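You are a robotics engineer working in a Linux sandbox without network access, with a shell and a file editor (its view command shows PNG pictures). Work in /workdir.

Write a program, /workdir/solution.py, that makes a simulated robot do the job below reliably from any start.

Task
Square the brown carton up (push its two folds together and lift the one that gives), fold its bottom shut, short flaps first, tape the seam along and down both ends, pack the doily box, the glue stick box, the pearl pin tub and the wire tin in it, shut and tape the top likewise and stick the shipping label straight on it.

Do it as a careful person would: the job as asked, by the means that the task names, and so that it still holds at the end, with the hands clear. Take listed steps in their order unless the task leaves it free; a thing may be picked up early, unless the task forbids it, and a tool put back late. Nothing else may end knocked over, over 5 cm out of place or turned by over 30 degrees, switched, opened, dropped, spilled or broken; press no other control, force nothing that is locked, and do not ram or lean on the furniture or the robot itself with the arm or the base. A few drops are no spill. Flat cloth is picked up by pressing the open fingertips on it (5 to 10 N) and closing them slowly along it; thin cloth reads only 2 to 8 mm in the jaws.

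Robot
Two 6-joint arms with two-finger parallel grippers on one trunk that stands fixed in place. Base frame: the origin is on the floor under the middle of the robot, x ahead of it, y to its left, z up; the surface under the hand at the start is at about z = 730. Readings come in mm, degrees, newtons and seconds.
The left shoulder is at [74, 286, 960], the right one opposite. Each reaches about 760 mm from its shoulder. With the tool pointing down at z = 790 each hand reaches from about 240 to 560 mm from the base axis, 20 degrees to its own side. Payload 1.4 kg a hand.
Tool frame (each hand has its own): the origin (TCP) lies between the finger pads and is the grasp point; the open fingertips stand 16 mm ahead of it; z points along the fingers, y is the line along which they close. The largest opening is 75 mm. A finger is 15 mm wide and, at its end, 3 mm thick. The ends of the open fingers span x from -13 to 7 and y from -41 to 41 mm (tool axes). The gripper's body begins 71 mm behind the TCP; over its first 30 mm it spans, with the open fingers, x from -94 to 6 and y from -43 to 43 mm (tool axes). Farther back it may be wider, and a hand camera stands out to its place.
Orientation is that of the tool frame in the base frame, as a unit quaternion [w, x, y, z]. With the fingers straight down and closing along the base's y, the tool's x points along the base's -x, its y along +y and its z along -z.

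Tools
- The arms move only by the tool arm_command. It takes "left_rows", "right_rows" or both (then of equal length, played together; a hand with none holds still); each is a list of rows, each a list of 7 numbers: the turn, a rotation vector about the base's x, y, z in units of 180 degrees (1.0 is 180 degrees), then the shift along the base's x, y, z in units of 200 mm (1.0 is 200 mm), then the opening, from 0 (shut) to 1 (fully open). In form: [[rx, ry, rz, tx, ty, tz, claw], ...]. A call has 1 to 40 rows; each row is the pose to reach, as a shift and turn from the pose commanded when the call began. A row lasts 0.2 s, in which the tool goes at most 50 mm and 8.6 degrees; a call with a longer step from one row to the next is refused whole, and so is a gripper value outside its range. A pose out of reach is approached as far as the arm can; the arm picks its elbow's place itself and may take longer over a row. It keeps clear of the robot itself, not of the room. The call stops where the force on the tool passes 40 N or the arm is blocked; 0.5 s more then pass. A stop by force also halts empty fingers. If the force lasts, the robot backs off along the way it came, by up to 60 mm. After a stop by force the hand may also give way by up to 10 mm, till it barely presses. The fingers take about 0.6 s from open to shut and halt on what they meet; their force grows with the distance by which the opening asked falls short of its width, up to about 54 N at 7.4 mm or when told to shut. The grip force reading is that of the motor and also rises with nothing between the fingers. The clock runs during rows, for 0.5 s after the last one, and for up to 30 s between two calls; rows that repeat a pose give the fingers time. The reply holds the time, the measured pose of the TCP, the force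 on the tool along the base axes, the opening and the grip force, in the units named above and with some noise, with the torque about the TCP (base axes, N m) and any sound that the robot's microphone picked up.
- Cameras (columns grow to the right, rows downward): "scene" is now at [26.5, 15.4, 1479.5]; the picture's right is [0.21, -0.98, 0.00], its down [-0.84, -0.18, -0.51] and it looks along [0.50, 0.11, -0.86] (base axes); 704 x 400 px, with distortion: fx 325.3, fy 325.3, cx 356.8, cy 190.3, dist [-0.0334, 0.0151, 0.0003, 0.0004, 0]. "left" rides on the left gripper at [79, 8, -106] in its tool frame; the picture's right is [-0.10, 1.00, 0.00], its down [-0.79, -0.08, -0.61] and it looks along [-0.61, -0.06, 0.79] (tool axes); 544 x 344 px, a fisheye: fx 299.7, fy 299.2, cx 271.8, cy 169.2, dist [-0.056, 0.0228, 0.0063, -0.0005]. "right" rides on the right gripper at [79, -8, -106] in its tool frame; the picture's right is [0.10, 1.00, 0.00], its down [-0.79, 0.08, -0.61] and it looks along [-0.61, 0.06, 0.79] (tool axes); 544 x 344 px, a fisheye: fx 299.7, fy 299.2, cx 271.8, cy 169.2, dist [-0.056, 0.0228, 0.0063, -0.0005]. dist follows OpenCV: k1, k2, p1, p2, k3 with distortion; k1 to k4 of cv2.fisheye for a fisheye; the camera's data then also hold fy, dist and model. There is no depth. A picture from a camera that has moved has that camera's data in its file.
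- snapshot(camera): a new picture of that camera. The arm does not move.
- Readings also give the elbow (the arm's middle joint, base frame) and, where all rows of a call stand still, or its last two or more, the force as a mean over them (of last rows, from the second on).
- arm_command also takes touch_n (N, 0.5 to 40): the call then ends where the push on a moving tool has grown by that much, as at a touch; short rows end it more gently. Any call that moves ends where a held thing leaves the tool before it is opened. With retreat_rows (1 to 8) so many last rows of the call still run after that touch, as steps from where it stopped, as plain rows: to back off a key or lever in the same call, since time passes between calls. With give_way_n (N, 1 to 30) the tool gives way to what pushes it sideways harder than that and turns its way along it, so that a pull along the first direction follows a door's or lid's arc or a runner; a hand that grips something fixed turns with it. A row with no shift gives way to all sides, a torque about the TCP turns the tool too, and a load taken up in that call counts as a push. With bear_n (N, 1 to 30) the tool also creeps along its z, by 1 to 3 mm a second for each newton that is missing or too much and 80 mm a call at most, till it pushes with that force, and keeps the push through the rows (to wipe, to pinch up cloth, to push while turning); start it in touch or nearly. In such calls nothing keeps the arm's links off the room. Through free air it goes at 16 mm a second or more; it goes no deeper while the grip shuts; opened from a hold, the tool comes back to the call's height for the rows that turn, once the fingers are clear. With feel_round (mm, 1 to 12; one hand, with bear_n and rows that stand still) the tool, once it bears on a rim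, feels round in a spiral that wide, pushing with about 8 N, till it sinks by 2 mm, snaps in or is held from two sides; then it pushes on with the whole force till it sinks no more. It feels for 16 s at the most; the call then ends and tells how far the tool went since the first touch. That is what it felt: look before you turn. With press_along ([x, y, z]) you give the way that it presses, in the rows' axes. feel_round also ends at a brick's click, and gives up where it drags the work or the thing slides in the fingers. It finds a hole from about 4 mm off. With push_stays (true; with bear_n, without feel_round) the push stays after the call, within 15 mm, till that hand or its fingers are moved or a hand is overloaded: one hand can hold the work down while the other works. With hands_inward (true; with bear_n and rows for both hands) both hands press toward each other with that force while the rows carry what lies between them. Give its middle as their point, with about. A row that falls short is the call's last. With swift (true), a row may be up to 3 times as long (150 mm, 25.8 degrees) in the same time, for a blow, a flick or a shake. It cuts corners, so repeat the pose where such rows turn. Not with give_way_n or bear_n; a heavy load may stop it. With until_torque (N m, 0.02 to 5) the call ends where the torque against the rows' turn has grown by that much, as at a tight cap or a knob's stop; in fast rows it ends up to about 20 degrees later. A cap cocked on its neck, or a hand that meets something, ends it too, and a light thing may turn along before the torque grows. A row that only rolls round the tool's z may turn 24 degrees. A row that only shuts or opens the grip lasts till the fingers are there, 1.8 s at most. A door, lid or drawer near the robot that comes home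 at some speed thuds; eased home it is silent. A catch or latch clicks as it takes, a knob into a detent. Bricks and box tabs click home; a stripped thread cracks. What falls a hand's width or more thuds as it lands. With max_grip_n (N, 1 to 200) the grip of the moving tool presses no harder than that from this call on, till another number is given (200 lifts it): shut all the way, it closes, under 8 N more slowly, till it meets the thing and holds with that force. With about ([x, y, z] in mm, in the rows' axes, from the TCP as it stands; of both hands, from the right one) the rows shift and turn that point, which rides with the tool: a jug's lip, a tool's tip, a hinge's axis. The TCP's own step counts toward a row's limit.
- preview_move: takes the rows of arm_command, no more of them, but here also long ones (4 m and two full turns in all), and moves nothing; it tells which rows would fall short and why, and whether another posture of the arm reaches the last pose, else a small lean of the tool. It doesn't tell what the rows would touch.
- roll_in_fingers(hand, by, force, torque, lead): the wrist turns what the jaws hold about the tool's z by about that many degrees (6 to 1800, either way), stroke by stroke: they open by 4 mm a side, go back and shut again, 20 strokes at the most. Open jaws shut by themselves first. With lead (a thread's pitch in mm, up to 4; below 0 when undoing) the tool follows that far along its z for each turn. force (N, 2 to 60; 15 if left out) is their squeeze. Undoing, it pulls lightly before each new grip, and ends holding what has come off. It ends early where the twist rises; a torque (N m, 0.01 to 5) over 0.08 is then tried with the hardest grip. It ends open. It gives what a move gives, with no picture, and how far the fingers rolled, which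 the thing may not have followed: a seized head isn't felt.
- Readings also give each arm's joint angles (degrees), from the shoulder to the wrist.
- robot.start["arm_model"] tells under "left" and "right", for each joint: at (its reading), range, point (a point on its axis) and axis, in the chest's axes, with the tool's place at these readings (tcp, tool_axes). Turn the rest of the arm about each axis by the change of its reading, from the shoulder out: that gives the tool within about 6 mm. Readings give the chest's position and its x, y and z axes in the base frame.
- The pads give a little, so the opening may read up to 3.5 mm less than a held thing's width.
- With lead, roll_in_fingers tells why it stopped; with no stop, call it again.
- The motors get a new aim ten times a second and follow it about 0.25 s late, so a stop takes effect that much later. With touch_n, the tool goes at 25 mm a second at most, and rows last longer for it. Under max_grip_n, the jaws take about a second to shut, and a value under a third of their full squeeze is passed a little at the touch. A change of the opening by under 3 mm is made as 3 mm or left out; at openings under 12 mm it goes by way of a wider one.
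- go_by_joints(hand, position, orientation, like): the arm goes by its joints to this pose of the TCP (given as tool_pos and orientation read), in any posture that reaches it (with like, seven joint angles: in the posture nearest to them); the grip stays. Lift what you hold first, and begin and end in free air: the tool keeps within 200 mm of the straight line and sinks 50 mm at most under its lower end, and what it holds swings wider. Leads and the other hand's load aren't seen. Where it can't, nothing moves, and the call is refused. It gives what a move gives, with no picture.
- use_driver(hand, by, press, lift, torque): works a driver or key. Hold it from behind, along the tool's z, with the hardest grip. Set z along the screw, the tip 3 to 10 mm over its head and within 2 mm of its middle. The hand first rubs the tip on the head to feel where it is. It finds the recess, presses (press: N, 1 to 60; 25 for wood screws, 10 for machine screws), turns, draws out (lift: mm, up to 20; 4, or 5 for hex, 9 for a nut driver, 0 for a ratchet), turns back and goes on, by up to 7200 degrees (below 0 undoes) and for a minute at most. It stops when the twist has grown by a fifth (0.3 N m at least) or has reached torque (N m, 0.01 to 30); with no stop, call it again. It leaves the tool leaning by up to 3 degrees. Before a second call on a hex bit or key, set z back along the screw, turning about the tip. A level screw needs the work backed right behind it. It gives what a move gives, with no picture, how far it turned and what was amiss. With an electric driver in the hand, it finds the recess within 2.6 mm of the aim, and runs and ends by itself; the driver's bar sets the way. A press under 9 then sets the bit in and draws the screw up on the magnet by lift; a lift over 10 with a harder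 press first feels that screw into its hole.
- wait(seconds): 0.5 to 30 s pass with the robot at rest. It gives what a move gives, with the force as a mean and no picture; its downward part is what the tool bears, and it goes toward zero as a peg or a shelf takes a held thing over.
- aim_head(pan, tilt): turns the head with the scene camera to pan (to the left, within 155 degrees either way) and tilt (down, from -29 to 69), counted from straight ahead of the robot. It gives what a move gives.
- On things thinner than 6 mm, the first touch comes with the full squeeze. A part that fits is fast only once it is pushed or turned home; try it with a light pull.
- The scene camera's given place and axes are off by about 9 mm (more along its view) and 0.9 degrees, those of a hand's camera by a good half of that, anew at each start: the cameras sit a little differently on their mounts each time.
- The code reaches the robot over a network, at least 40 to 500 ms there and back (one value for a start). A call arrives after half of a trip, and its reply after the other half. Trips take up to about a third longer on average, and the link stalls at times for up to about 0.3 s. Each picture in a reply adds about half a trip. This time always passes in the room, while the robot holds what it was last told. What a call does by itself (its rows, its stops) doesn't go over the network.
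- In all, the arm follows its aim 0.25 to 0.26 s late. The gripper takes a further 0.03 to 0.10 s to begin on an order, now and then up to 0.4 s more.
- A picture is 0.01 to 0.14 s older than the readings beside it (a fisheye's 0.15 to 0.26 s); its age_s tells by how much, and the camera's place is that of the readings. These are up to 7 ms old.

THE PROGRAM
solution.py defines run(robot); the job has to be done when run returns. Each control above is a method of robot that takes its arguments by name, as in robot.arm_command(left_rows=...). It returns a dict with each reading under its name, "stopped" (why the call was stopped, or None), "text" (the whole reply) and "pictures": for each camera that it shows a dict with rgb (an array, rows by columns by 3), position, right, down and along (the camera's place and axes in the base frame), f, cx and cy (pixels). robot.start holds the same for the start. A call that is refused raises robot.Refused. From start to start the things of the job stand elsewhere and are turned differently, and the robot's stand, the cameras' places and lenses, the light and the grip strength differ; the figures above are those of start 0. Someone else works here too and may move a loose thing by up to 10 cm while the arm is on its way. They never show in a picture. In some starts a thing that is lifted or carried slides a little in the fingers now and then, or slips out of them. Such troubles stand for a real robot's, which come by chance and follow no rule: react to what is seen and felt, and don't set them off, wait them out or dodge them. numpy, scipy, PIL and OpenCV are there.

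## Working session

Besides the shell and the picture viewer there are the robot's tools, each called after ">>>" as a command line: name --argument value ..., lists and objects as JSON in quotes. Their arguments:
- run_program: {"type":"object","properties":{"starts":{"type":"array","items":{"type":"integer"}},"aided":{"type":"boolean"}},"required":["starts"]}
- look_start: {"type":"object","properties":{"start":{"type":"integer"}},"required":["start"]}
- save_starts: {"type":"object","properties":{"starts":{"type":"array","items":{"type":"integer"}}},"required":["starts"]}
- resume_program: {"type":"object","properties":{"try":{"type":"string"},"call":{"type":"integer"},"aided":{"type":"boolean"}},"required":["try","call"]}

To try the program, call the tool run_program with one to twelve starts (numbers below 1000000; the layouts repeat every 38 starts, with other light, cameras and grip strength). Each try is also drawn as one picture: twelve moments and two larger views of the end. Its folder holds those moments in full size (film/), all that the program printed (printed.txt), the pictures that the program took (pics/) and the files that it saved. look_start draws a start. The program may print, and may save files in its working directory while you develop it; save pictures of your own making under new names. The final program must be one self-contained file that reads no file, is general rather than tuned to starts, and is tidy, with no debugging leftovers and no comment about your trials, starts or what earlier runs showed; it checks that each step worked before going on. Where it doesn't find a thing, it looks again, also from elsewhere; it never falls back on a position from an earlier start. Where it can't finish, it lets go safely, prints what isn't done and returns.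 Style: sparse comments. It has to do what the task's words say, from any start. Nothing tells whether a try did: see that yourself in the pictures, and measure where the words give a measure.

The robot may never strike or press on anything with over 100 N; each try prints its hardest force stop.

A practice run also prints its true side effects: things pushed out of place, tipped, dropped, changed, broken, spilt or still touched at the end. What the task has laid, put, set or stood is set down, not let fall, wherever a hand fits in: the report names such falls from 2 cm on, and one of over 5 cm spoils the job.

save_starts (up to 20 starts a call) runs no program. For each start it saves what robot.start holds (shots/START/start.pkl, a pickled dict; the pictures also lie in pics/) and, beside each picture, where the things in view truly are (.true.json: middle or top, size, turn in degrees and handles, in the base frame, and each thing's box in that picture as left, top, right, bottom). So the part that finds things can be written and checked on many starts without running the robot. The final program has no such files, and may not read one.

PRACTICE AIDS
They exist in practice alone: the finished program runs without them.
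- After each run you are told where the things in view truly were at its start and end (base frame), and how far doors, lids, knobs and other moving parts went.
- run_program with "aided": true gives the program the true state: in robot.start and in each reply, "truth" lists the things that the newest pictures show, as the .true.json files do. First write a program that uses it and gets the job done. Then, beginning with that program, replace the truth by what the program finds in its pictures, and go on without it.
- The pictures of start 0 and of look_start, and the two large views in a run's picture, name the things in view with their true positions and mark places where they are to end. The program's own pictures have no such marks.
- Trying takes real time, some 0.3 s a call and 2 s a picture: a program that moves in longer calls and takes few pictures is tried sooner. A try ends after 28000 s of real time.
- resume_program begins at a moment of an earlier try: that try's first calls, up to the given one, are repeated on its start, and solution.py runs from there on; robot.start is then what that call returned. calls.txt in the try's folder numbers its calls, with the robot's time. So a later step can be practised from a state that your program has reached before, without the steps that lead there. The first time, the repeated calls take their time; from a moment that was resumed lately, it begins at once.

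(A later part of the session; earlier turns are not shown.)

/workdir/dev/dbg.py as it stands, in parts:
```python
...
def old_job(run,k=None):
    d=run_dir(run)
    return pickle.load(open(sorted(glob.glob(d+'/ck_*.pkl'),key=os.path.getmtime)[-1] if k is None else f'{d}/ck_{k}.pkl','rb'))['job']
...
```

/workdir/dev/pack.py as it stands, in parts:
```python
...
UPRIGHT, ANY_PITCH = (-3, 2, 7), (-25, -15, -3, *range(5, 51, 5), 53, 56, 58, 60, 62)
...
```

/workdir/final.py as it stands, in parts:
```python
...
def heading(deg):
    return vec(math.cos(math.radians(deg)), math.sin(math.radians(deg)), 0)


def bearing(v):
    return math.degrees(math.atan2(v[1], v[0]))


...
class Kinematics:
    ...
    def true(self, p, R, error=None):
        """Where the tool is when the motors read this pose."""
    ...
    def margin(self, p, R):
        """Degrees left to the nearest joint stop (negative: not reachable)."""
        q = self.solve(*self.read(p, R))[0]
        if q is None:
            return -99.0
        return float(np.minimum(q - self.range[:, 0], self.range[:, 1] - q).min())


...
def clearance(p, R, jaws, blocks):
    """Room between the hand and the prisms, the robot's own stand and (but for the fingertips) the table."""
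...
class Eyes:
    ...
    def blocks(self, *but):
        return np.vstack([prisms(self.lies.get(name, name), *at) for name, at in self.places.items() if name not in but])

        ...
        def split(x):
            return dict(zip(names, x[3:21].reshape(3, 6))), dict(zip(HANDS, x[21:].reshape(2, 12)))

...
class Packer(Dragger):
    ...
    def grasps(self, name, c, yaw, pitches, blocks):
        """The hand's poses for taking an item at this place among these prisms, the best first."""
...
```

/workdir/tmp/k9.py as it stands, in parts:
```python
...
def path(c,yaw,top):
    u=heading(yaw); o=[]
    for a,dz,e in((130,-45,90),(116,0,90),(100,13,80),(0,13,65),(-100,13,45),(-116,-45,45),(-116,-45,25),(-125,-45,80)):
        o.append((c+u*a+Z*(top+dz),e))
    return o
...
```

```bash
cd /workdir/dev; cat core.py
```

```text
import math
import re
from contextlib import suppress
from functools import partial
from itertools import product
import numpy as np
import cv2
from scipy.spatial.transform import Rotation as Rot

TABLE = 730.0
X, Y, Z = np.eye(3)
HANDS = ('left', 'right')
STIFFNESS = np.array([270.0, 310, 270, 15.5, 12.2, 9.3])  # N m per radian
FLEX = np.array([0, 0.12, 0.05, 0.5, 0.75, 1.0])  # degrees per N m that the motors don't read
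LEAST_BEND = 12.0  # of the elbow
WORKPLACE = np.array([380.0, -50, TABLE])


TRACE = []  # dev


def trace(*a):  # dev
    TRACE and TRACE[0](*a)  # dev


class Upset(Exception):
    """A step went otherwise than planned and may be tried again."""


class Short(Upset):
    """An arm didn't reach a pose."""


class Stuck(Exception):
    """The job can't go on."""


def vec(*a):
    return np.array(a, float)


def unit(v):
    return np.asarray(v, float) / np.linalg.norm(v)


def cross(a, b):
    return vec(a[1] * b[2] - a[2] * b[1], a[2] * b[0] - a[0] * b[2], a[0] * b[1] - a[1] * b[0])


def turn(axis, deg):
    return spin(unit(axis) * deg)


def rotvec(R):
    return Rot.from_matrix(R).as_rotvec()


def angle(R):
    return math.degrees(np.linalg.norm(rotvec(R)))


def spin(degrees):
    return cv2.Rodrigues(np.radians(degrees))[0]


def heading(deg):
    return vec(math.cos(math.radians(deg)), math.sin(math.radians(deg)), 0)


def bearing(v):
    return math.degrees(math.atan2(v[1], v[0]))


def wrap(deg, period=360.0):
    return (deg + period / 2) % period - period / 2


def frame(z, y):
    """Tool axes with the fingers along z, closing as nearly as possible along y."""
    z = unit(z)
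    y = unit(y - z * np.dot(y, z))
    return np.column_stack([cross(y, z), y, z])


def down(yaw=0.0, pitch=0.0, roll=0.0):
    """Fingers down, swung forward by pitch and to the left by roll, the whole turned by yaw."""
    return turn(Z, yaw) @ turn(Y, -pitch) @ turn(X, roll) @ np.diag([-1.0, 1.0, -1.0])


HOME = {'left': (vec(280, 410, 1000), down(0, 15)), 'right': (vec(270, -440, 1000), down(0, 15))}


class Kinematics:
    """Closed-form joint angles of one arm, with the lengths taken from the robot's arm model."""

    def __init__(self, model, chest):
        pt = np.array(model['point']) + chest
        ax = np.array(model['axis'])
        tool = np.array(model['tool_axes'])
        self.sign = np.sign(ax[0][2])
        self.base = vec(pt[0][0], pt[0][1], pt[1][2])
        self.lead = np.linalg.norm((pt[1] - self.base)[:2])
        self.upper = np.linalg.norm(pt[3] - pt[1])
        self.fore = np.linalg.norm(pt[4] - pt[3])
        wrist = pt[6] + ax[6] * np.dot(pt[5] - pt[6], ax[6])
        self.link = np.linalg.norm(wrist - pt[4])
        self.wrist = tool @ (wrist - np.array(model['tcp']) - chest)
        used = [0, 1, 3, 4, 5, 6]
        self.range = np.array(model['range'])[used]
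        self.zero = np.zeros(6)
        self.zero = np.array(model['at'])[used] - self.solve(np.array(model['tcp']) + chest, tool.T)[0]
        self.stretched = self.zero[2] + LEAST_BEND
        self.range[2, 0] = self.stretched - 5
        self.error = np.zeros(12)  # joint offsets, then shift and turn of the arm's base
        self.load = 0.0, np.zeros(3)  # weight in the hand, and its place in the tool's frame

    def solve(self, p, R):
        """Joint angles and the places of shoulder, elbow, wrist pitch and wrist yaw; None if out of reach."""
        w = p + R @ self.wrist
        e = unit((w - self.base) * [1, 1, 0])
        n = cross(Z, e)
        z = R[:, 2]
        d = unit(z - n * np.dot(z, n))
        j4 = w - self.link * d
        s = self.base + self.lead * e
        r, h = np.dot(j4 - s, e), j4[2] - s[2]
        span = math.hypot(r, h)
        if not abs(self.upper - self.fore) + 1 < span < self.upper + self.fore:
            return None, None
        up = math.atan2(h, r) + math.acos((self.upper ** 2 + span ** 2 - self.fore ** 2) / (2 * self.upper * span))
        elbow = s + self.upper * (math.cos(up) * e + math.sin(up) * Z)
        fore = math.atan2(j4[2] - elbow[2], np.dot(j4 - elbow, e))
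        dip = math.atan2(d[2], np.dot(d, e))
        a5 = cross(d, n)
        q = np.degrees([self.sign * math.atan2(e[1], e[0]), -up, up - fore, fore - dip,
                        -self.sign * math.asin(np.dot(z, n)),
                        -self.sign * math.atan2(np.dot(a5, R[:, 1]), np.dot(a5, R[:, 0]))])
        return wrap(q + self.zero), np.array([s, elbow, j4, w])

    def forward(self, q):
        """Tool pose at these joint angles, with each joint's axis and a point on it."""
        q = q - self.zero
        e = heading(self.sign * q[0])
        n = cross(Z, e)
        s = self.base + self.lead * e
        elbow = s + self.upper * turn(n, q[1]) @ e
        j4 = elbow + self.fore * turn(n, q[1] + q[2]) @ e
        d = turn(n, q[1] + q[2] + q[3]) @ e
        w = j4 + self.link * d
        a5 = cross(d, n)
        z = turn(a5, -self.sign * q[4]) @ d
        x = turn(z, self.sign * q[5]) @ a5
        R = np.column_stack([x, cross(z, x), z])
        axes = np.array([self.sign * Z, n, n, n, -self.sign * a5, self.sign * z])
        return w - R @ self.wrist, R, axes, np.array([self.base, s, elbow, j4, w, w])

    def levers(self, q, at):
        """Motion of a point on the tool for each joint's turn (mm per radian)."""
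        _, _, axes, points = self.forward(q)
        return np.cross(axes, at - points)

    def torque(self, q, weight, at):
        p, R = self.forward(q)[:2]
        return self.levers(q, p + R @ at) @ Z * -weight / 1000

    def droop(self, q):
        return FLEX * (self.torque(q, 8.0, vec(-25, 0, -95)) + self.torque(q, *self.load))

    def true(self, p, R, error=None):
        """Where the tool is when the motors read this pose."""
        error = self.error if error is None else error
        q = self.solve(p, R)[0]
        if q is not None:
            p, R = self.forward(q + self.droop(q) + error[:6])[:2]
        T = spin(error[9:])
        return WORKPLACE + T @ (p - WORKPLACE) + error[6:9], T @ R

    def read(self, p, R):
        """What the motors have to be told for the tool to come to this pose."""
        T = spin(self.error[9:]).T
        p, R = WORKPLACE + T @ (p - WORKPLACE - self.error[6:9]), T @ R
        q = self.solve(p, R)[0]
        if q is None:
            return p, R
        q = q - self.error[:6]
        return self.forward(q - self.droop(q) - np.degrees(self.torque(q, *self.load) / STIFFNESS))[:2]

    def within(self, p, R):
        """The place, drawn back if it lies a little beyond the stretched arm."""
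        out = unit((p - self.base) * [1, 1, 0])
        for back in range(20):
            q = self.solve(*self.read(p - out * back, R))[0]
            if q is not None and q[2] > self.stretched:
                return p - out * back
        return p

    def command(self, p, R):
        """What to tell the motors for a pose; the tool is turned as far as the wrist's stops need it."""
        p, R = self.read(self.within(p, R), R)
        for _ in range(8):
            q = self.solve(p, R)[0]
            if q is None:
                raise Short('out of reach')
            allowed = np.r_[q[:3], np.clip(q[3:], self.range[3:, 0] + 1.5, self.range[3:, 1] - 1.5)]
            if np.abs(allowed - q).max() < 0.5:
                break
            R = self.forward(allowed)[1]
        return p, R

    def between(self, a, b, t):
        """A pose on the way from a to b; a wide turn takes the way of the joints, which keeps it off their stops."""
        p, R = blend(a, b, t)
        if angle(b[1] @ a[1].T) > 90:
            first, last = self.solve(*a[:2])[0], self.solve(*b[:2])[0]
            if first is not None and last is not None:
                R = self.forward(first + (last - first) * t)[1]
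        return p, R

    def pressing(self, p, R, force, at=None):
        """The pose to command so that the soft joints push with this force while the tool is at (p, R)."""
        q = self.solve(p, R)[0]
        if q is None:
            return p, R
        torque = self.levers(q, p if at is None else at) @ force / 1000
        return self.forward(q + np.degrees(torque / STIFFNESS) + FLEX * torque)[:2]

    def margin(self, p, R):
        """Degrees left to the nearest joint stop (negative: not reachable)."""
        q = self.solve(*self.read(p, R))[0]
        if q is None:
            return -99.0
        return float(np.minimum(q - self.range[:, 0], self.range[:, 1] - q).min())


class Camera:
    """A picture with its lens and its pose (columns of R: right, down, along)."""

    def __init__(self, pic, name=None):
        self.name = name
        self.rgb = np.asarray(pic['rgb'])
        self.p = np.array(pic['position'], float)
        self.R = Rot.from_matrix(np.column_stack([pic['right'], pic['down'], pic['along']])).as_matrix()
        self.given = self.p, self.R
        self.K = np.array([[pic['f'], 0, pic['cx']], [0, pic.get('fy', pic['f']), pic['cy']], [0, 0, 1.0]])
        self.dist = np.array(pic.get('dist', np.zeros(5)), float)
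        self.fisheye = pic.get('model') == 'fisheye'

    def project(self, pts):
        pts = np.asarray(pts, float)
        c = (pts.reshape(-1, 3) - self.p) @ self.R
        k = self.dist
        if self.fisheye:
            r = np.hypot(c[:, 0], c[:, 1]) + 1e-9
            t = np.minimum(np.arctan2(r, c[:, 2]), 1.5)
            xy = c[:, :2] * (t * np.polyval([k[3], k[2], k[1], k[0], 1], t * t) / r)[:, None]
        else:
            x, y = (c[:, :2] / np.maximum(c[:, 2:], 1.0)).T
            s = x * x + y * y
            g = 1 + k[0] * s + k[1] * s * s + k[4] * s ** 3
            xy = np.column_stack([x * g + 2 * k[2] * x * y + k[3] * (s + 2 * x * x),
                                  y * g + k[2] * (s + 2 * y * y) + 2 * k[3] * x * y])
        return (xy * self.K.diagonal()[:2] + self.K[:2, 2]).reshape(pts.shape[:-1] + (2,))

    def rays(self, px):
        px = np.asarray(px, float)
        if self.fisheye:
            xy = (px.reshape(-1, 2) - self.K[:2, 2]) / self.K.diagonal()[:2]
            r = np.linalg.norm(xy, axis=1) + 1e-9
            t = r.copy()
            for _ in range(12):
                t = r / np.polyval([*self.dist[3::-1], 1], t * t)
            d = np.column_stack([xy * (np.sin(t) / r)[:, None], np.cos(t)])
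        else:
            xy = cv2.undistortPoints(px.reshape(-1, 1, 2), self.K, self.dist).reshape(-1, 2)
            d = np.column_stack([xy, np.ones(len(xy))])
            d /= np.linalg.norm(d, axis=1)[:, None]
        return (d @ self.R.T).reshape(px.shape[:-1] + (3,))

    def on_plane(self, px, z):
        d = self.rays(px)
        return self.p + d * ((z - self.p[2]) / d[..., 2])[..., None]


def blend(a, b, t):
    return a[0] + (b[0] - a[0]) * t, Rot.from_rotvec(rotvec(b[1] @ a[1].T) * t).as_matrix() @ a[1]


def nearest(path, p, R):
    """The pose on a path that is closest to the given one."""
    poses = [blend(a, b, t) for a, b in zip(path, path[1:]) for t in np.linspace(0, 1, 21)]
    return min(poses, key=lambda q: np.sum((q[0] - p) ** 2) + angle(q[1] @ R.T) ** 2)


class Rig:
    """Both arms, driven by absolute poses (p, R) with the opening in mm."""

    def __init__(self, robot):
        self.robot = robot
        self.state = robot.start
        chest = np.array(robot.start['chest position'])
        self.kin = {h: Kinematics(robot.start['arm_model'][h], chest) for h in HANDS}
        self.order = {h: self.reading(h) for h in HANDS}
        self.aim = {h: self.pose(h) for h in HANDS}
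        self.jaws = {h: 75.0 if self.opening(h) > 70 else self.opening(h) for h in HANDS}
        self.lens_error = {name: np.zeros(6) for name in ('scene', *HANDS)}
        self.heard = ''
        self.mount = {}
        for h in HANDS:
            cam, (p, R) = Camera(robot.start['pictures'][h], h), self.reading(h)
            self.mount[h] = R.T @ (cam.p - p), R.T @ cam.R

    def reading(self, h):
        w, x, y, z = self.state[h + '_orientation']
        return np.array(self.state[h + '_tool_pos']), Rot.from_quat([x, y, z, w]).as_matrix()

    def pose(self, h):
        return self.kin[h].true(*self.reading(h))

    def opening(self, h):
        return self.state[h + '_opening']

    def force(self, h):
        return np.array(self.state.get(h + '_mean force', self.state[h + '_ft_force']))

    def snap(self, name):
        if name in HANDS:
            self.wait(0.5)
        cam = Camera(self.robot.snapshot(camera=name)['pictures'][name], name)
        cam.p, cam.R = self.viewpoint(cam, self.lens_error[name])
        return cam

    def viewpoint(self, cam, lens_error, arm_error=None):
        """Where a picture was truly taken from."""
        p, R = cam.given
        if cam.name in HANDS:
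            at, turned = self.mount[cam.name]
            p, R = self.kin[cam.name].true(p - R @ turned.T @ at, R @ turned.T, arm_error)
            p, R = p + R @ at, R @ turned
        return p + R @ lens_error[:3], R @ spin(lens_error[3:])

    def wait(self, seconds):
        self.state = self.robot.wait(seconds=seconds)

    def play(self, tracks, carrying=False, **options):
        """tracks: hand -> one (p, R, opening) a row. Returns whether it ended at a touch that was asked for."""
        count = len(next(iter(tracks.values())))
        first = stops = 0
        while first < count:
            rows, orders = {}, {}
            for h, track in tracks.items():
                p0, R0 = last = self.order[h]
                orders[h] = []
                for p, R, jaws in track[first:first + 40]:
                    goal = self.kin[h].command(p, R)
                    size = max(np.linalg.norm(goal[0] - last[0]) / 49.5, angle(goal[1] @ last[1].T) / 8.5)
                    last = blend(last, goal, 1 / size) if size > 1 else goal
                    orders[h].append((*last, jaws))
                rows[h + '_rows'] = [[*map(float, rotvec(R @ R0.T) / math.pi), *map(float, (p - p0) / 200),
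                                      float(np.clip(jaws / 75, 0, 1))] for p, R, jaws in orders[h]]
            lead = {h: self.order[h][0] - self.reading(h)[0] for h in tracks}
            self.state = self.robot.arm_command(**rows, **options)
            self.heard += str(self.state.get('heard', ''))
            short = [text for key, text in self.state.items() if 'out of reach' in key]
            why = self.state['stopped'] or ' '.join(short)
            touched = 'as much as was asked' in why
            row = re.search(r'row (\d+)', why)
            played = min(int(row[1]), 40) if row else 40
            for h, track in tracks.items():
                done = [(*self.aim[h], self.jaws[h])] + track[first:first + played]
                told = [self.order[h]] + orders[h][:played]
                self.aim[h], self.jaws[h], self.order[h] = done[-1][:2], done[-1][2], told[-1][:2]
                if self.state['stopped']:
                    self.aim[h], self.order[h] = nearest(done[-4:], *self.pose(h)), nearest(told[-4:], *self.reading(h))
                    aside = self.reading(h)[0] - self.order[h][0]
                    gave_way = np.clip(aside - np.clip(aside, -7, 7), -10, 10)
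                    self.aim[h], self.order[h] = ((p + gave_way, R) for p, R in (self.aim[h], self.order[h]))
                elif short:
                    self.aim[h], self.order[h] = (nearest(way[-2:], p + lead[h], R)
                                                  for way, (p, R) in ((done, self.pose(h)), (told, self.reading(h))))
            for h in HANDS:
                if 'now the measured one' in why and (h in tracks or h + ' hand' in why):
                    self.aim[h], self.order[h] = self.pose(h), self.reading(h)
            if touched:
                return True
            miss = re.search(r'short by ([\d.]+) mm', why)
            if not why:
                first += 40
            elif stops < 6 and (float(miss[1]) < 10 if miss else 'held thing left' in why and not carrying):
                rest = {h: track[min(first + played, count) - (not miss):] for h, track in tracks.items()}
                if not all(rest.values()):
                    break
                onward = self.rows_to({h: track[:1] for h, track in rest.items()}, 20.0, 6.0)
                tracks = {h: onward[h] + rest[h][1:] for h in rest}
                first, count, stops = 0, len(next(iter(tracks.values()))), stops + 1
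            else:
                raise (Short if short else Upset)(why)
        return False

    def rows_to(self, paths, step, spin):
        tracks = {h: [] for h in paths}
        last = {h: (*self.aim[h], self.jaws[h]) for h in paths}
        for points in zip(*paths.values()):
            goal = {h: (np.array(w[0], float), w[1], w[2] if len(w) > 2 else last[h][2]) for h, w in zip(paths, points)}
            n = 1
            for h in paths:
                halfway = self.kin[h].between(last[h], goal[h], 0.5)[1]
                turned = angle(halfway @ last[h][1].T) + angle(goal[h][1] @ halfway.T)
                n = max(n, math.ceil(max(np.linalg.norm(goal[h][0] - last[h][0]) / step, turned / spin) - 1e-6))
            for h in paths:
                tracks[h] += [(*self.kin[h].between(last[h], goal[h], k / n), last[h][2] + (goal[h][2] - last[h][2]) * k / n)
                              for k in range(1, n + 1)]
            last = goal
        return tracks

    def follow(self, paths, step=30.0, spin=7.0, **options):
        """paths: hand -> waypoints (p, R[, opening]); the hands pass their waypoints together."""
        return self.play(self.rows_to(paths, step, spin), **options)

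    def move(self, h, p=None, R=None, jaws=None, **options):
        goal = (self.aim[h][0] if p is None else p, self.aim[h][1] if R is None else R,
                self.jaws[h] if jaws is None else jaws)
        return self.follow({h: [goal]}, **options)

    def feel(self, h, path, force, near, step=5.0):
        """Follows a path till the tool touches. Friction can feign a touch, so one not near the end has to repeat itself."""
        for _ in range(4):
            was = self.pose(h)[0]
            touched = self.follow({h: path}, step=step, touch_n=force)
            at = self.pose(h)[0]
            if not touched or at[2] - path[-1][0][2] < near or np.linalg.norm(at - was) < 2.5:
                break
            path = path[-1:]
        return touched

    def eased(self, h, p, R, margin=14):
        """The pose, with the fingers swung away from the shoulder as far as the joints need it."""
        kin = self.kin[h]
        out = unit((p - kin.base) * [1, 1, 0])
        for back in range(0, 200, 15):
            at = p - out * back
            best = max((turn(cross(out, Z), deg) @ R for deg in range(0, 46, 5)), key=lambda R: min(kin.margin(at, R), margin))
            if kin.margin(at, best) > 2:
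                return at, best
        return p, R

    def rise(self, h, height, aside=(0, 0, 0), **options):
        """Straight up at first, then eased."""
        p, R = self.aim[h]
        return self.follow({h: [(p + Z * min(height, 30), R), self.eased(h, p + Z * height + aside, R)]}, **options)

    def home(self, *hands):
        """Brings the hands out of the way, and pins their commanded poses there, which stops have left uncertain."""
        away = [h for h in hands or HANDS if np.linalg.norm(self.aim[h][0] - HOME[h][0]) > 5]
        if away:
            self.follow({h: [self.eased(h, p + Z * max(0, 1000 - p[2]), R), HOME[h]] for h in away for p, R in [self.aim[h]]},
                        step=45, spin=8)
        for h in away:
            p, R = self.order[h]
            with suppress(self.robot.Refused):
                self.state = self.robot.go_by_joints(hand=h, position=p.tolist(), like=self.state[h + '_joint angles'],
                                                     orientation=np.roll(Rot.from_matrix(R).as_quat(), 1).tolist())

    def shift(self, h, by, **options):
        return self.move(h, self.aim[h][0] + by, **options)

    def lag(self, h):
        """What to add to a goal so that the joints' friction leaves the tool on it."""
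        return np.clip(self.aim[h][0] - self.pose(h)[0], -10, 10) * 0.7

    def settle(self, h, p, **options):
        """Makes up for what the joints' friction has left of the way to p."""
        miss = np.clip(p - self.pose(h)[0], -9, 9)
        if np.abs(miss).max() > 2:
            self.shift(h, miss * 0.9, **options)

    def grip(self, h, jaws, force=200):
        return self.play({h: [(*self.aim[h], jaws)] * 2}, max_grip_n=force)
```

```bash
cd /workdir/dev; sed -n 1,140p job.py; cat eyes.py | sed -n 60,200p
```

```text
from eyes import *

SIDE = {'left': -1, 'right': 1}
SQUARING = vec(380, -20, TABLE), -88.0
# Where the carton stands for its bottom, halfway through its turn, for packing and for its top.
BENCH, HALFWAY, PACKING, FINISH = (vec(x, y, TABLE) for x, y in ((405, -56), (436, -30), (355, 0), (436, -52)))
YAW = -45.0
DRAG_JAWS = 24


def fold_poses(c, yaw, gap):
    """Fingertips at the flat carton's two folds."""
    u = heading(yaw)
    return {'left': (c - u * (LENGTH / 2 + 11 + gap), down(yaw + 90, 0, -35)),
            'right': (c + u * (LENGTH / 2 + WIDTH + 11 + gap), down(yaw + 90, 0, 30))}


def clamp_poses(middle, yaw, swing, gap):
    """Fingertips on the end walls: the hands' poses and the tips' places."""
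    u = heading(yaw)
    T = turn(u, swing)
    R = {'left': T @ turn(u, -50) @ down(yaw + 90, 0, -30), 'right': T @ down(yaw, -8)}
    tip = {h: middle + u * SIDE[h] * (LENGTH / 2 + BOARD + gap) for h in HANDS}
    return {h: (tip[h] - R[h] @ corner, R[h], tip[h]) for h, corner in (('left', vec(0, -3, 16)), ('right', vec(7, 0, 16)))}


def under(poses, height):
    """Prisms under those parts of the hands that come lower than this."""
    balls = hand_balls(10)
    return np.array([(x, y, 0, 2 * r, 2 * r, r, 99) for p, R, *_ in poses
                     for (x, y, z), r in zip(p + balls[:, :3] @ R.T, balls[:, 3]) if z - r < TABLE + height + 8]).reshape(-1, 7)


def squaring_zone(c, yaw, height):
    return np.vstack([prisms(FLAT, c, yaw), under([(p + Z * 16, R) for p, R in fold_poses(c, yaw, 24).values()], height)])


def turning_zone():
    v = heading(YAW + 90)
    return np.vstack([prisms(FOOT, c, YAW) for c in (BENCH, HALFWAY + v * 5, HALFWAY - v * 40, PACKING, FINISH)])


class Hands:
    def __init__(self, rig, eyes):
        self.rig, self.eyes, self.home = rig, eyes, rig.home

    def press(self, h, p, R, force, at=None):
        return self.rig.kin[h].pressing(p, R, force, at)

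    def touch_down(self, h, depth=45):
        """Lowers a hand until it touches; returns the TCP's place there."""
        p, R = self.rig.aim[h]
        self.rig.feel(h, [(p - Z * depth, R)], 6, 30, 4)
        return self.rig.pose(h)[0]

    def bear(self, h, force):
        """Raises or lowers a hand that rests on something till it presses about so hard; returns by how much."""
        total = 0.0
        for _ in range(6):
            self.rig.wait(0.5)
            step = float(np.clip((self.rig.force(h)[2] - force) / 3.5, -3, 4))
            if abs(step) < 0.8:
                break
            self.rig.shift(h, Z * step)
            total += step
        return total

    def arrive(self, goals, height=55):
        self.rig.follow({h: [(*self.rig.eased(h, p + Z * height, R), jaws), (p + Z * 25, R), (p, R)]
                         for h, (p, R, jaws) in goals.items()})


class Dragger(Hands):
    def fits(self, h, poses, jaws, blocks):
        """How well a hand can take these poses among these prisms; not at all if below 0."""
        margin = min(self.rig.kin[h].margin(*pose) for pose in poses) - 4
        if margin < 0:
            return margin
        room = min(clearance(*pose, jaws, blocks) for pose in poses) - 3
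        return room if room < 0 else min(margin, 14) + 2 * min(room, 12)

    def drag_plan(self, name, top, good, blocks):
        """The shortest way to draw a thing, with fingertips on this point of it, to a place for which good(c, yaw) holds."""
        eyes = self.eyes
        c, yaw = eyes.places[name]
        body = footprint(prisms(eyes.lies[name], c, yaw), 30)
        tight = min(gaps(body, blocks).min(), 10) - 3
        inside = room_in(eyes.extent)

        def fit(h, R, way):
            return self.fits(h, [(top + by - R[:, 2] * 16, R) for by in way], DRAG_JAWS, blocks)

        postures = [(abs(pitch) + 2 * abs(roll) + abs(way) / 4 + np.linalg.norm(top - self.rig.kin[h].base) / 10, h,
                     down(bearing(top - self.rig.kin[h].base) + way, pitch, roll))
                    for h, way, pitch, roll in product(HANDS, range(-90, 91, 30), (-35, -20, 0, 20, 35, 50, 60), (-25, 0, 25))]
        postures = [(h, R) for _, h, R in sorted(postures, key=lambda k: k[0]) if fit(h, R, (0 * Z, Z * 30)) >= 0]
        for far, way in product(range(60, 341, 40), range(0, 360, 20)):
            path = np.outer(np.linspace(0, far, far // 30 + 1), heading(way))
            if (inside[cells(top + path[-1])] > 45 and gaps(body + path[:, None], blocks).min() > tight
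                    and good(c + path[-1], yaw) and good(c + path[-1] * (1 - 25 / far), yaw)):
                for h, R in postures:
                    if fit(h, R, path[::-1]) >= 0:
                        return h, R, top, path[-1]
        return None

    def drag(self, name, h, R, top, by):
        rig = self.rig
        p = top - R[:, 2] * 16
        rig.follow({h: [(*rig.eased(h, above(p, 200), R), 75), rig.eased(h, above(p, 80), R, 4)]}, step=40, spin=8)
        c = self.eyes.places[name][0]
        p = p + self.eyes.confirm(h, name, 0.4)[0] - c
        rig.move(h, p + Z * 28, R, DRAG_JAWS)
        rig.shift(h, rig.lag(h) * [1, 1, 0])
        p = self.touch_down(h)
        rig.move(h, *self.press(h, p, R, -Z * 10))
        p[2] += self.bear(h, 10)
        pull = unit(by) * 5
        rig.follow({h: [self.press(h, p + by * t, R, pull * share - Z * 10) for t, share in ((0, 1), (0.5, 1), (1, 1), (1, 0))]}, step=10)
        rig.move(h, rig.pose(h)[0] + Z * 10, R)
        rig.rise(h, 90)


class Folder(Hands):
    snagged = half_shut = False

    def slide_flat(self, c, yaw, goal, goal_yaw):
        rig = self.rig
        R = {h: down((yaw + goal_yaw) / 4 + 45, 0, SIDE[h] * 20) for h in HANDS}
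        along = {'left': -45, 'right': 185}
        u, v = axes(yaw)
        across = {h: float(np.clip((300 - (c + u * along[h])[0]) / v[0], 10, 90)) for h in HANDS}

        def spot(h, t):
            u, v = axes(yaw + (goal_yaw - yaw) * t)
            return c + (goal - c) * t + u * along[h] + v * across[h]

        rig.follow({h: [(*rig.eased(h, spot(h, 0) + Z * 150, R[h]), 0), (spot(h, 0) + Z * 48, R[h])] for h in HANDS}, step=40)
        self.eyes.expect(lying, c, yaw, 2, 20)
        z = {h: self.touch_down(h)[2] - TABLE for h in HANDS}
        paths = {h: [] for h in HANDS}
        _, patch = cv2.connectedComponents(bare)
        middle = np.bincount(patch[(np.abs(GRID[..., :2] - (450, -50)) < (170, 350)).all(2) & (bare > 0)])
        self.bare = np.isin(patch, np.flatnonzero(middle > 150))
        hull = cv2.convexHull(cv2.findNonZero(self.bare.astype(np.uint8)))
        self.extent = cv2.fillConvexPoly(np.zeros_like(bare), hull, 1) > 0
        glare = self.extent & (view.plan(view.light >= 245) > 0.5)
        self.bare = cv2.morphologyEx((self.bare | glare).astype(np.uint8), cv2.MORPH_CLOSE, np.ones((3, 3))) > 0

    def find_poster(self, view):
        """The largest pale patch on the table; its long near edge is the poster's foot."""
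        brown = cv2.dilate((view.share('card') > 0.3).astype(np.uint8), np.ones((3, 3)))
        own = cv2.convexHull(view.cam.project(footprint(prisms(FLAT, *self.places[FLAT]) + (0, 0, 0, 50, 50, 0, 0))).astype(np.int32))
        self.backdrop = cv2.fillConvexPoly(brown, own, 0) > 0
        pale = view.plan((view.light > 0.8 * view.level) & ~view.table & (np.linalg.norm(view.tint, axis=2) < 0.36)) > 0.5
        pale = cv2.morphologyEx((pale & (room_in(self.extent) > 8)).astype(np.uint8), cv2.MORPH_OPEN, np.ones((3, 3)))
        count, patch, stats, _ = cv2.connectedComponentsWithStats(pale)
        if count > 1 and stats[1:, 4].max() * CELL ** 2 > 15000:
            pts = GRID[patch == 1 + stats[1:, 4].argmax()]
            depth = {yaw: pts @ heading(yaw) - np.percentile(pts @ heading(yaw), 1) for yaw in range(-55, 56)}
            yaw = max(depth, key=lambda yaw: np.sum(np.abs(depth[yaw]) < 8))
            u, v = axes(yaw)
            foot = pts[np.abs(depth[yaw] - 6) < 10]
            self.places[POSTER] = u * (foot @ u).min() + v * ((foot @ v).min() + (foot @ v).max()) / 2 + Z * TABLE, yaw

    def note(self, view, name):
        """Looks for a thing in a picture and keeps its place and the way it lies."""
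        def allowed(points):
            if name == TUB and GUN in self.places:  # the gun's hub looks like the tub's lid
                return self.on_table(points) & (gaps(points, prisms(self.lies[GUN], *self.places[GUN])) > -10)
            if name == LABEL:  # and white between the black fingers like the label
                hands = view.cam.on_plane(view.cam.project([p for p, _ in self.rig.aim.values()]), TABLE + 75)
                clear = np.linalg.norm(points[..., None, :2] - hands[:, :2], axis=-1).min(-1) > 110
                return self.on_table(points) & clear & (points[..., 0] > HIDDEN + 40)
            return self.on_table(points)

        best = 0.0
        for lie in (name, *FALLEN.get(name, ())):
            worth, x = view.locate(lie, allowed)
            if best < 0.25 and worth - LEAST_WORTH.get(lie, 0.62) > best:
                best, self.places[name], self.lies[name] = worth - LEAST_WORTH.get(lie, 0.62), place(x), lie
        return best > 0

    def survey(self, names):
        view = self.look()
        self.map_table(view)
        for name in names:
            if name == POSTER:
                self.find_poster(view)
            elif not self.note(view, name):
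                self.find(name)

    def find(self, name):
        """With the head first, then with the hands' cameras from above."""
        for way in (AHEAD, (30, 55), (-30, 55)):
            if self.note(self.look(way), name):
                return self.places[name]
        for h, side in (('left', 1), ('right', -1))[::1 if name in (DOILIES, GLUE, LABEL) else -1]:
            for x, y, yaw, pitch in ((230, 330, 0, -12), (330, 230, 90, 0), (260, 60, -10, -8), (400, 200, 0, 0)):
                self.rig.follow({h: [(*self.rig.eased(h, vec(x, y * side, 985), down(yaw * side, pitch), 4), 75)]}, step=45)
                if found := self.note(self.view(h), name):
                    break
            self.rig.home(h)
            if found:
                return self.places[name]
        raise Stuck(f"the {name} can't be found")

    def confirm(self, h, name, trust=0.6):
        """Checks with a hand's camera that a thing is still at its place, and corrects that a little."""
        view = self.view(h)
        c, yaw = self.places[name]
        x = view.refine(self.lies[name], [vec(*c[:2], yaw)])
        right, wrong, area = view.cover(placed(self.lies[name], x)[:2 if name == LABEL else None])
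        shift, turned = apart(place(x), (c, yaw))
        if right < 0.12 * area or wrong > (0.3 if self.lies[name] == name else 0.6) * right or shift > 16 or turned > 10:
            before, self.doubted[name] = self.doubted.get(name), (c, yaw)
            if before and max(apart(before, (c, yaw), 180)) < 6:  # the head has since seen it there again
                return c, yaw
            raise Upset(f'the {name} has moved')
        self.places[name] = place(vec(*c[:2], yaw) * (1 - trust) + x * trust)
        return self.places[name]

    def calibrate(self):
        """Pictures of the flat carton from many postures tell where the hands and cameras truly are."""
        rig = self.rig
        c, yaw = self.find(FLAT)
        cams = [self.look(way).cam for way in ((-25, 55), (20, 66), AHEAD)]
        shift = np.clip(c + 70 * heading(yaw) - (380, -80, TABLE), (-5, -70, 0), (50, 60, 0))
        for h in HANDS:
            own = []
            for posture in POSTURES[h]:
                with suppress(Short):
                    rig.move(h, *rig.eased(h, posture[:3] + shift, down(*posture[3:]), 4), 75, step=45, spin=8)
                own.append(rig.snap(h))
            rig.home(h)
            self.tints[h] = table_tint(own)
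            cams += [View(cam, self.tints[h]).cam for cam in own]
        if max(apart(self.find(FLAT), (c, yaw))) > 4:
            raise Upset('the carton has moved')
        self.solve(cams, c, yaw)

    def solve(self, cams, c, yaw):
        rig = self.rig
        names = ('scene', *HANDS)
        spread = np.concatenate([vec(30, 30, 10), *(LENS_SPREAD[n] for n in names), ARM_SPREAD, ARM_SPREAD])

        def split(x):
            return dict(zip(names, x[3:21].reshape(3, 6))), dict(zip(HANDS, x[21:].reshape(2, 12)))

        def model(x):
            lens, arm = split(x)
            return (lying(c + vec(*x[:2], 0), yaw + x[2], 2.1),
                    [rig.viewpoint(cam, lens[cam.name], arm.get(cam.name)) for cam in cams])

        x, share = fit(cams, model, np.zeros(45), lambda x: x / spread, (80, 55, 35, 20, 12, 6, 3, 3))
        if share < 0.25:
            raise Upset("the pictures of the carton don't agree")
        rig.lens_error, arm = split(x)
        for h in HANDS:
            rig.kin[h].error = arm[h]
            rig.aim[h] = rig.kin[h].true(*rig.order[h])
        return x, share

    def carton(self, shape, guesses, loose=(), view=None):
        """Fits shape(c, yaw, skew, further values) to the head's picture.

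        guesses: (c, yaw, skew) to begin from; loose: the further values as they are expected.
        Returns c, yaw, skew, these values and how well the outline agrees (0 to 1).
        """
        view = view or self.look()

        def model(x):
            return [('card', corners(shape(*place(x), x[3], *([x[4:]] if len(loose) else []))))]

        def cost(x):
            return np.sum((x[4:] - loose) ** 2) / 60 + 50 * max(0, 2 - x[3])

        starts = [vec(*c[:2], yaw, skew, *loose) for c, yaw, skew in guesses]
        x = view.match(model, starts, (8, 8, 5, 6) + (0,) * len(loose), cost)
        if len(loose):
            x = view.match(model, [x], (2, 2, 1, 2) + (8,) * len(loose), cost)
        pts = model(x)[0][1]
```

```bash
cd /workdir/dev; grep -n "^def \|^class " dbg.py; sed -n '/^def old_job/,/^def /p' dbg.py; sed -n '/^def debug_run/,$p' dbg.py; sed -n '/def parking/,/^    def [a-z_]*(self/p' tape.py
```

```text
5:class Halt(Exception): pass
7:def log(*a,show=False):
10:def where():
13:class Spy:
42:def load_cam(path):
45:def rectify(cam,z,x0,x1,y0,y1,s=2.0,grid=50):
58:def tile(ims,c):
63:def carton_state(T):
69:def true_carton(T):
77:def offline_kin(s=2):
80:def hand_points(jaws=75):
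89:def plate_clear(p,R,jaws=75):
92:def arm_spheres(kin,p,R,jaws):
103:def arm_gap(K,left,right,hold=None):
111:def watch(spy):
154:def state_line(spy):
162:def save(job,spy,name):
165:def begin(robot,ck=None):
174:def finish():
176:def debug_run(robot,ck=None,last=99,brief=False,upset=0,before=None,faults=None):
194:def run_dir(run): return sorted(glob.glob(f'/workdir/runs/{run}_*' if '_' not in run else f'/workdir/runs/{run.replace("_","_start")}'))[-1]
195:def old_cam(run,n):
200:def old_job(run,k=None):
203:def old_view(run,n):
208:class DryRobot:
211:class DryRig(Rig):
229:class DryEyes(Eyes):
232:def dry(start=2,verbose=1,press=False):
237:def spy_gun(pictures=True):
252:def draw_plan(view,blocks=(),masks=(),x0=150,x1=850,y0=-650,y1=550,s=0.8):
261:def inject(spy,chance,most=3,only=None,seed=0):
def old_job(run,k=None):
    d=run_dir(run)
    return pickle.load(open(sorted(glob.glob(d+'/ck_*.pkl'),key=os.path.getmtime)[-1] if k is None else f'{d}/ck_{k}.pkl','rb'))['job']
def old_view(run,n):
def debug_run(robot,ck=None,last=99,brief=False,upset=0,before=None,faults=None):
    spy,job=begin(robot,ck); faults and inject(spy,*faults); first=int(ck.split('/')[1]) if ck else 0
    try:
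        if before: before(job)
        if upset:
            rig=job.rig; spy.n=upset
            for h in HANDS: rig.aim[h],rig.order[h],rig.jaws[h]=rig.pose(h),rig.reading(h),rig.opening(h)
            job.withdraw()
        for k,(name,*step) in enumerate(job.steps()):
            if k<first: continue
            save(job,spy,k)
            log(f'== {k} {name} call {spy.n} t{spy.time:.0f} |',state_line(spy),show=not brief)
            if k>last: break
            job.attempt(*step)
        else: log('== done call',spy.n,f't{spy.time:.0f}',state_line(spy),show=True)
    except Stuck: log('STUCK in',k,name,state_line(spy),show=True)
    except Exception: log(traceback.format_exc()[-1500:],show=True)
    finally: finish()
def run_dir(run): return sorted(glob.glob(f'/workdir/runs/{run}_*' if '_' not in run else f'/workdir/runs/{run.replace("_","_start")}'))[-1]
def old_cam(run,n):
    d=run_dir(run); V=pickle.load(open(d+'/views.pkl','rb')); rec=V[n]
    files=sorted((f for f in glob.glob(f"{d}/pics/*.png") if not os.path.basename(f).startswith('000')),key=lambda f:int(os.path.basename(f).split('_')[0]))
    cam=load_cam(files[len(files)-len(V)+list(V).index(n)][:-4]); cam.p,cam.R=rec['p'],rec['R']; assert cam.name==rec['name']
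    return cam,rec
def old_job(run,k=None):
    d=run_dir(run)
    return pickle.load(open(sorted(glob.glob(d+'/ck_*.pkl'),key=os.path.getmtime)[-1] if k is None else f'{d}/ck_{k}.pkl','rb'))['job']
def old_view(run,n):
    """The View of call n of a run, with its calibrated pose and record."""
    cam,rec=old_cam(run,n); tints=old_job(run).eyes.tints
    return View(cam,tints[cam.name] if cam.name in tints else table_tint([cam])),rec

class DryRobot:
    """Follows each command perfectly."""
    Refused=Halt
class DryRig(Rig):
    def __init__(s,start=2,verbose=1):
        s.kin=offline_kin(start); s.aim=dict(HOME); s.jaws={h:75. for h in HANDS}; s.verbose=verbose; s.worst=[99,999,999]; s.state={}; s.robot=None; s.heard=''; s.job=None
    def pose(s,h): return s.aim[h]
    def force(s,h): return Z*0
    def opening(s,h): return s.jaws[h]
    def wait(s,t): pass
    def home(s,*hands):
        for h in hands or HANDS: s.follow({h:[s.eased(h,s.aim[h][0]+Z*max(0,1000-s.aim[h][0][2]),s.aim[h][1]),HOME[h]]})
    def play(s,tracks,**o):
        m={h:99 for h in tracks}; gap=999; pl=999
        for i in range(len(next(iter(tracks.values())))):
            for h,t in tracks.items():
                s.aim[h],s.jaws[h]=t[i][:2],t[i][2]; m[h]=min(m[h],s.kin[h].margin(*t[i][:2])); pl=min(pl,plate_clear(*t[i]))
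            gap=min(gap,arm_gap(s.kin,*[(*s.aim[h],s.jaws[h]) for h in HANDS],s.job.hold))
        s.worst=[min(s.worst[0],*m.values()),min(s.worst[1],gap),min(s.worst[2],pl)]
        if s.verbose and (s.verbose>1 or min(m.values())<8 or gap<25 or pl<15):
            print('  ',where(),{h[0]:round(v) for h,v in m.items()},'gap',round(gap),'plate',round(pl))
class DryEyes(Eyes):
    def expect(s,*a,**k): pass
    def confirm(s,h,name,trust=0): return s.places[name]
def dry(start=2,verbose=1,press=False):
    rig=DryRig(start,verbose); job=Job(rig); job.eyes=DryEyes(rig); rig.job=job; job.bear=lambda h,f: 0.0
    if not press: job.press=lambda h,p,R,*a: (p,R)
    return job

def spy_gun(pictures=True):
    """After each stroke with the gun: its true pose in the carton's frame."""
    follow=getattr(Rig.follow,'plain',Rig.follow)
    def f(s,paths,*a,**k):
        r=follow(s,paths,*a,**k); spy=s.robot; w=where()
        if w.startswith(('draw','tape:')) and 'right' in paths and spy.job.hold:
            cam=s.snap('scene'); T=spy.truth; g=T['teal tape gun']; c,yaw,_=true_carton(T); u,v=axes(yaw)
            top=c+Z*((TALL if T['brown carton']['centre'][2]>820 else LOW)+BOARD/2)
            d=vec(*g['handles'][0])-g['centre']; t=math.degrees(math.atan2(-d@u,d[2]))+math.degrees(math.atan2(17,94))*-1
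            x=-tilted(Z,-u,t); y=cross(-v,x); at=g['centre']+x*ROLLER[0]+y*ROLLER[1]-top
            p,R=s.pose('right'); G=R@spy.job.hold[1].T; est=p+G@(ROLLER-spy.job.hold[0])-top
            log(f'  g#{spy.n} {w} true {vec(at@u,at@v,at[2])} tilt {t:.0f} side {math.degrees(math.asin(unit(d)@v)):.0f} | est {vec(est@u,est@v,est[2])} tilt {math.degrees(math.atan2(G[:,0]@u,-G[2,0])):.0f} | F{s.force("right")@np.column_stack([u,v,Z])} ',show=True)
        return r
    f.plain=follow; Rig.follow=f

def draw_plan(view,blocks=(),masks=(),x0=150,x1=850,y0=-650,y1=550,s=0.8):
    im=rectify(view.cam,TABLE,x0,x1,y0,y1,s,100)
    P=lambda p: np.column_stack([(y1-p[:,1])*s,(x1-p[:,0])*s]).astype(np.int32)
    for mask,col in masks:
        for c in cv2.findContours(mask.astype(np.uint8),cv2.RETR_LIST,cv2.CHAIN_APPROX_NONE)[0]: cv2.polylines(im,[P(GRID[c[:,0,1],c[:,0,0]])],True,col,1)
    for B,col in blocks:
        for c in cv2.findContours((gaps(GRID,B)<0).astype(np.uint8),cv2.RETR_LIST,cv2.CHAIN_APPROX_NONE)[0]: cv2.polylines(im,[P(GRID[c[:,0,1],c[:,0,0]])],True,col,1)
    return im

def inject(spy,chance,most=3,only=None,seed=0):
    """Opens the carrying hand by itself now and then, to try the recovery."""
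    rng=np.random.default_rng(int(np.asarray(spy.start['pictures']['scene']['rgb']).sum())+seed if 'pictures' in spy.start else seed)
    play=Rig.play; left=[most]
    def faulty(s,tracks,carrying=False,**k):
        w=where(); n=len(next(iter(tracks.values())))
        if carrying and left[0] and len(tracks)==1 and not w.startswith(('draw','stand_up','flip')) and (not only or re.search(only,w)) and rng.random()<chance*min(1,n/14):
            left[0]-=1; (h,t),=tracks.items(); i=int(rng.integers(0,n)); o=s.opening(h)
            t=t+[t[-1]]*3
            play(s,{h:t[:i]+[(p,R,min(75,o+16)) for p,R,_ in t[i:i+3]]+[(*t[i+2][:2],min(75,o+16))]*2},**k)
            s.grip(h,0)
            raise Upset(f'INJECTED drop row {i}/{n} at {s.pose(h)[0].round()} {w}')
        return play(s,tracks,carrying,**k)
    faulty.plain=play.plain; Rig.play=faulty
    def parking(self, near, grips):
        """A place near this one where the gun can be laid down with one of these grips and taken for taping; and that grip."""
        eyes = self.eyes
        fixed = eyes.blocks(GUN, CARTON, FLAT, *SIZE)
        avoid = np.vstack([turning_zone(), fixed])
        items = [footprint(prisms(name, *eyes.places[name])) for name in SIZE if name in eyes.places]
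        inside = room_in(eyes.extent)
        spots = []
        for way, x, y in product((64, 72, 56), range(300, 661, 20), range(-600, -219, 20)):
            roll = vec(x, y, TABLE)
            park = roll - turn(Z, way) @ ROLL, way
            body = prisms(GUN, *park)
            if inside[cells(roll)] > 48 and gaps(footprint(body), avoid).min() > 14:
                spots.append((np.linalg.norm(roll - near[0] - turn(Z, near[1]) @ ROLL) + abs(way - 64) * 2
                              + 70 * sum(gaps(p, body).min() < 18 for p in items), park))
        parks = [park for _, park in sorted(spots, key=lambda s: s[0])
                 if min(self.rig.kin['right'].margin(p + Z * up, R) for p, R in [gun_grip(park, TAPING_GRIP)] for up in (0, 80, 150)) > 7]
        lie = eyes.lies[GUN]
        if lie != GUN:
            parks = [park for park in parks
                     if self.gun_fits(park, FLIPPING_GRIP, fixed, lie) > 6 and self.gun_fits(park, FLIPPED_GRIP, fixed) > 6]
        for grip, park in product(grips, parks):
            if self.gun_fits(park, grip, fixed, lie, (0, 80, 150)) > 3:
                return park, grip
        raise Stuck('there is no room to turn the tape gun round')

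    def take_gun(self, grip):
```

```bash
cd /workdir/dev; cat > /workdir/tmp/t1.py <<'E'
import sys; sys.path.insert(0,'/workdir/dev')
from dbg import *
np.set_printoptions(precision=1,suppress=True)
job=old_job('143_5022',4)
eyes=job.eyes; kin=job.rig.kin['right']
print(kin.error, kin.base)
for gun in [(vec(505.8,-479,730),16),(vec(489.9,-487.8,730),11.4),(vec(487.9,-455.9,730),56),None]:
    if gun: eyes.places[GUN]=gun
    else: eyes.places.pop(GUN)
    for c in (vec(759.8,-471.3,730),vec(752,-477,730),vec(777,-475,730)):
        eyes.places[TIN]=c,0
        B=eyes.blocks(TIN)
        w=job.grasps(TIN,c,0,ANY_PITCH,B)
        print(gun,c,np.linalg.norm((c-kin.base)[:2]).round(),len(w))
        for p,R in w[:3]:
            print('    ',p,'pitch',round(math.degrees(math.acos(-R[2,2]))),'way',round(bearing(R[:,2])),'off',np.linalg.norm((p-c)[:2]).round(),'margin',round(kin.margin(p,R),1),'room',round(clearance(p,R,73,B),1), 'tips past', ((p+R[:,2]*16-c)@heading(bearing(R[:,2]))).round(1))
E
python3 /workdir/tmp/t1.py; grep -n "confirm wire tin\|locate wire tin" ../runs/1[34]*/log.txt | awk '{print}' | grep confirm | head -0; ls ../runs | tail -30
```

```text
[ 0.5 -0.2 -0.1 -3.3 -0.1  1.  -8.1  0.4  3.9 -0.  -0.4 -0.1] [  60.1 -300.1  960. ]
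(array([ 505.8, -479. ,  730. ]), 16) [ 759.8 -471.3  730. ] 720.0 2
     [ 748.1 -468.4  764.5] pitch 62 way -14 off 12.0 margin 11.7 room 3.6 tips past 2.1
     [ 745.8 -463.6  764.5] pitch 62 way -29 off 16.0 margin 7.6 room 3.6 tips past -1.9
(array([ 505.8, -479. ,  730. ]), 16) [ 752. -477.  730.] 714.0 1
     [ 741.5 -471.1  764.5] pitch 62 way -29 off 12.0 margin 11.3 room 3.6 tips past 2.1
(array([ 505.8, -479. ,  730. ]), 16) [ 777. -475.  730.] 738.0 0
(array([ 489.9, -487.8,  730. ]), 11.4) [ 759.8 -471.3  730. ] 720.0 5
     [ 740.4 -466.5  757. ] pitch 58 way -14 off 20.0 margin 7.8 room 6.1 tips past -6.4
     [ 744.3 -467.5  759.5] pitch 60 way -14 off 16.0 margin 9.9 room 3.6 tips past -2.1
     [ 742.3 -461.7  759.5] pitch 60 way -29 off 20.0 margin 5.0 room 3.6 tips past -6.1
(array([ 489.9, -487.8,  730. ]), 11.4) [ 752. -477.  730.] 714.0 7
     [ 745.2 -475.3  759.5] pitch 60 way -14 off 7.0 margin 5.0 room 3.6 tips past 6.9
     [ 736.5 -473.   757. ] pitch 58 way -14 off 16.0 margin 11.2 room 6.1 tips past -2.4
     [ 732.6 -472.   755. ] pitch 56 way -14 off 20.0 margin 8.9 room 7.4 tips past -6.7
(array([ 489.9, -487.8,  730. ]), 11.4) [ 777. -475.  730.] 738.0 0
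(array([ 487.9, -455.9,  730. ]), 56) [ 759.8 -471.3  730. ] 720.0 5
     [ 740.4 -466.5  757. ] pitch 58 way -14 off 20.0 margin 7.8 room 6.1 tips past -6.4
     [ 744.3 -467.5  759.5] pitch 60 way -14 off 16.0 margin 9.9 room 3.6 tips past -2.1
     [ 739.8 -471.7  759.5] pitch 60 way 1 off 20.0 margin 5.3 room 3.6 tips past -6.1
(array([ 487.9, -455.9,  730. ]), 56) [ 752. -477.  730.] 714.0 7
     [ 745.2 -475.3  759.5] pitch 60 way -14 off 7.0 margin 5.0 room 3.6 tips past 6.9
     [ 736.5 -473.   757. ] pitch 58 way -14 off 16.0 margin 11.2 room 6.1 tips past -2.4
     [ 732.6 -472.   755. ] pitch 56 way -14 off 20.0 margin 8.9 room 9.0 tips past -6.7
(array([ 487.9, -455.9,  730. ]), 56) [ 777. -475.  730.] 738.0 0
None [ 759.8 -471.3  730. ] 720.0 7
     [ 740.4 -466.5  757. ] pitch 58 way -14 off 20.0 margin 7.8 room 6.1 tips past -6.4
     [ 744.3 -467.5  759.5] pitch 60 way -14 off 16.0 margin 9.9 room 3.6 tips past -2.1
     [ 739.8 -471.7  759.5] pitch 60 way 1 off 20.0 margin 5.3 room 3.6 tips past -6.1
None [ 752. -477.  730.] 714.0 10
     [ 745.2 -475.3  759.5] pitch 60 way -14 off 7.0 margin 5.0 room 3.6 tips past 6.9
     [ 736.5 -473.   757. ] pitch 58 way -14 off 16.0 margin 11.2 room 6.1 tips past -2.4
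     [ 732.6 -472.   755. ] pitch 56 way -14 off 20.0 margin 8.9 room 9.0 tips past -6.7
None [ 777. -475.  730.] 738.0 0
138_start1036
138_start2065
139_start1036
139_start2065
140_start4055
140_start4056
140_start4057
140_start4058
140_start4059
140_start4060
140_start4061
140_start4062
140_start4063
140_start4064
140_start4065
140_start4066
141_start5017
141_start5018
141_start5019
141_start5020
141_start5021
141_start5022
141_start5023
141_start5024
141_start5025
141_start5026
141_start5027
141_start5028
142_start5022
143_start5022
```

```bash
cd /workdir/dev; cat > /workdir/tmp/t2.py <<'E'
import json,glob,numpy as np,collections
rows=collections.defaultdict(list)
for f in glob.glob('/workdir/shots/*/pics/*scene.true.json'):
    s=int(f.split('/')[3]); T=json.load(open(f))
    T=T if isinstance(T,list) else T.get('things',T)
    for t in (T if isinstance(T,list) else [dict(v,name=k) for k,v in T.items()]):
        n=t['name']
        c=t.get('centre') or t.get('middle') or t.get('top')
        for key,b in (('tin',-300),('tub',-300),('doily',300),('glue',300)):
            if key in n: rows[s%38,key].append((round(float(np.hypot(c[0]-60,c[1]-b))),s))
out=sorted(((max(v)[0],min(v)[0],k,len(v)) for k,v in rows.items()),reverse=True)
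for o in out[:24]: print(o)
E
python3 /workdir/tmp/t2.py; cd ../runs; grep -l "over the wire tin\|wire tin isn't in\|over the pearl\|tub isn't in" 1[1-4]*/log.txt | head -30
```

```text
(728, 728, (2, 'tin'), 4)
(720, 720, (26, 'tin'), 5)
(716, 716, (16, 'tin'), 4)
(714, 714, (1, 'tub'), 4)
(710, 710, (25, 'tin'), 4)
(703, 703, (35, 'tin'), 4)
(699, 699, (37, 'tin'), 4)
(695, 695, (6, 'tin'), 4)
(667, 667, (3, 'glue'), 3)
(652, 652, (8, 'tin'), 4)
(648, 648, (21, 'tin'), 5)
(643, 643, (6, 'tub'), 4)
(640, 640, (28, 'tub'), 4)
(640, 640, (13, 'tin'), 4)
(634, 634, (13, 'tub'), 4)
(630, 630, (35, 'tub'), 4)
(624, 624, (1, 'tin'), 4)
(622, 622, (30, 'tin'), 4)
(622, 622, (10, 'tin'), 5)
(620, 620, (3, 'doily'), 4)
(617, 617, (11, 'tin'), 4)
(616, 616, (23, 'tin'), 4)
(611, 611, (16, 'tub'), 4)
(602, 602, (20, 'tin'), 4)
136_start4054/log.txt
143_start5022/log.txt
```

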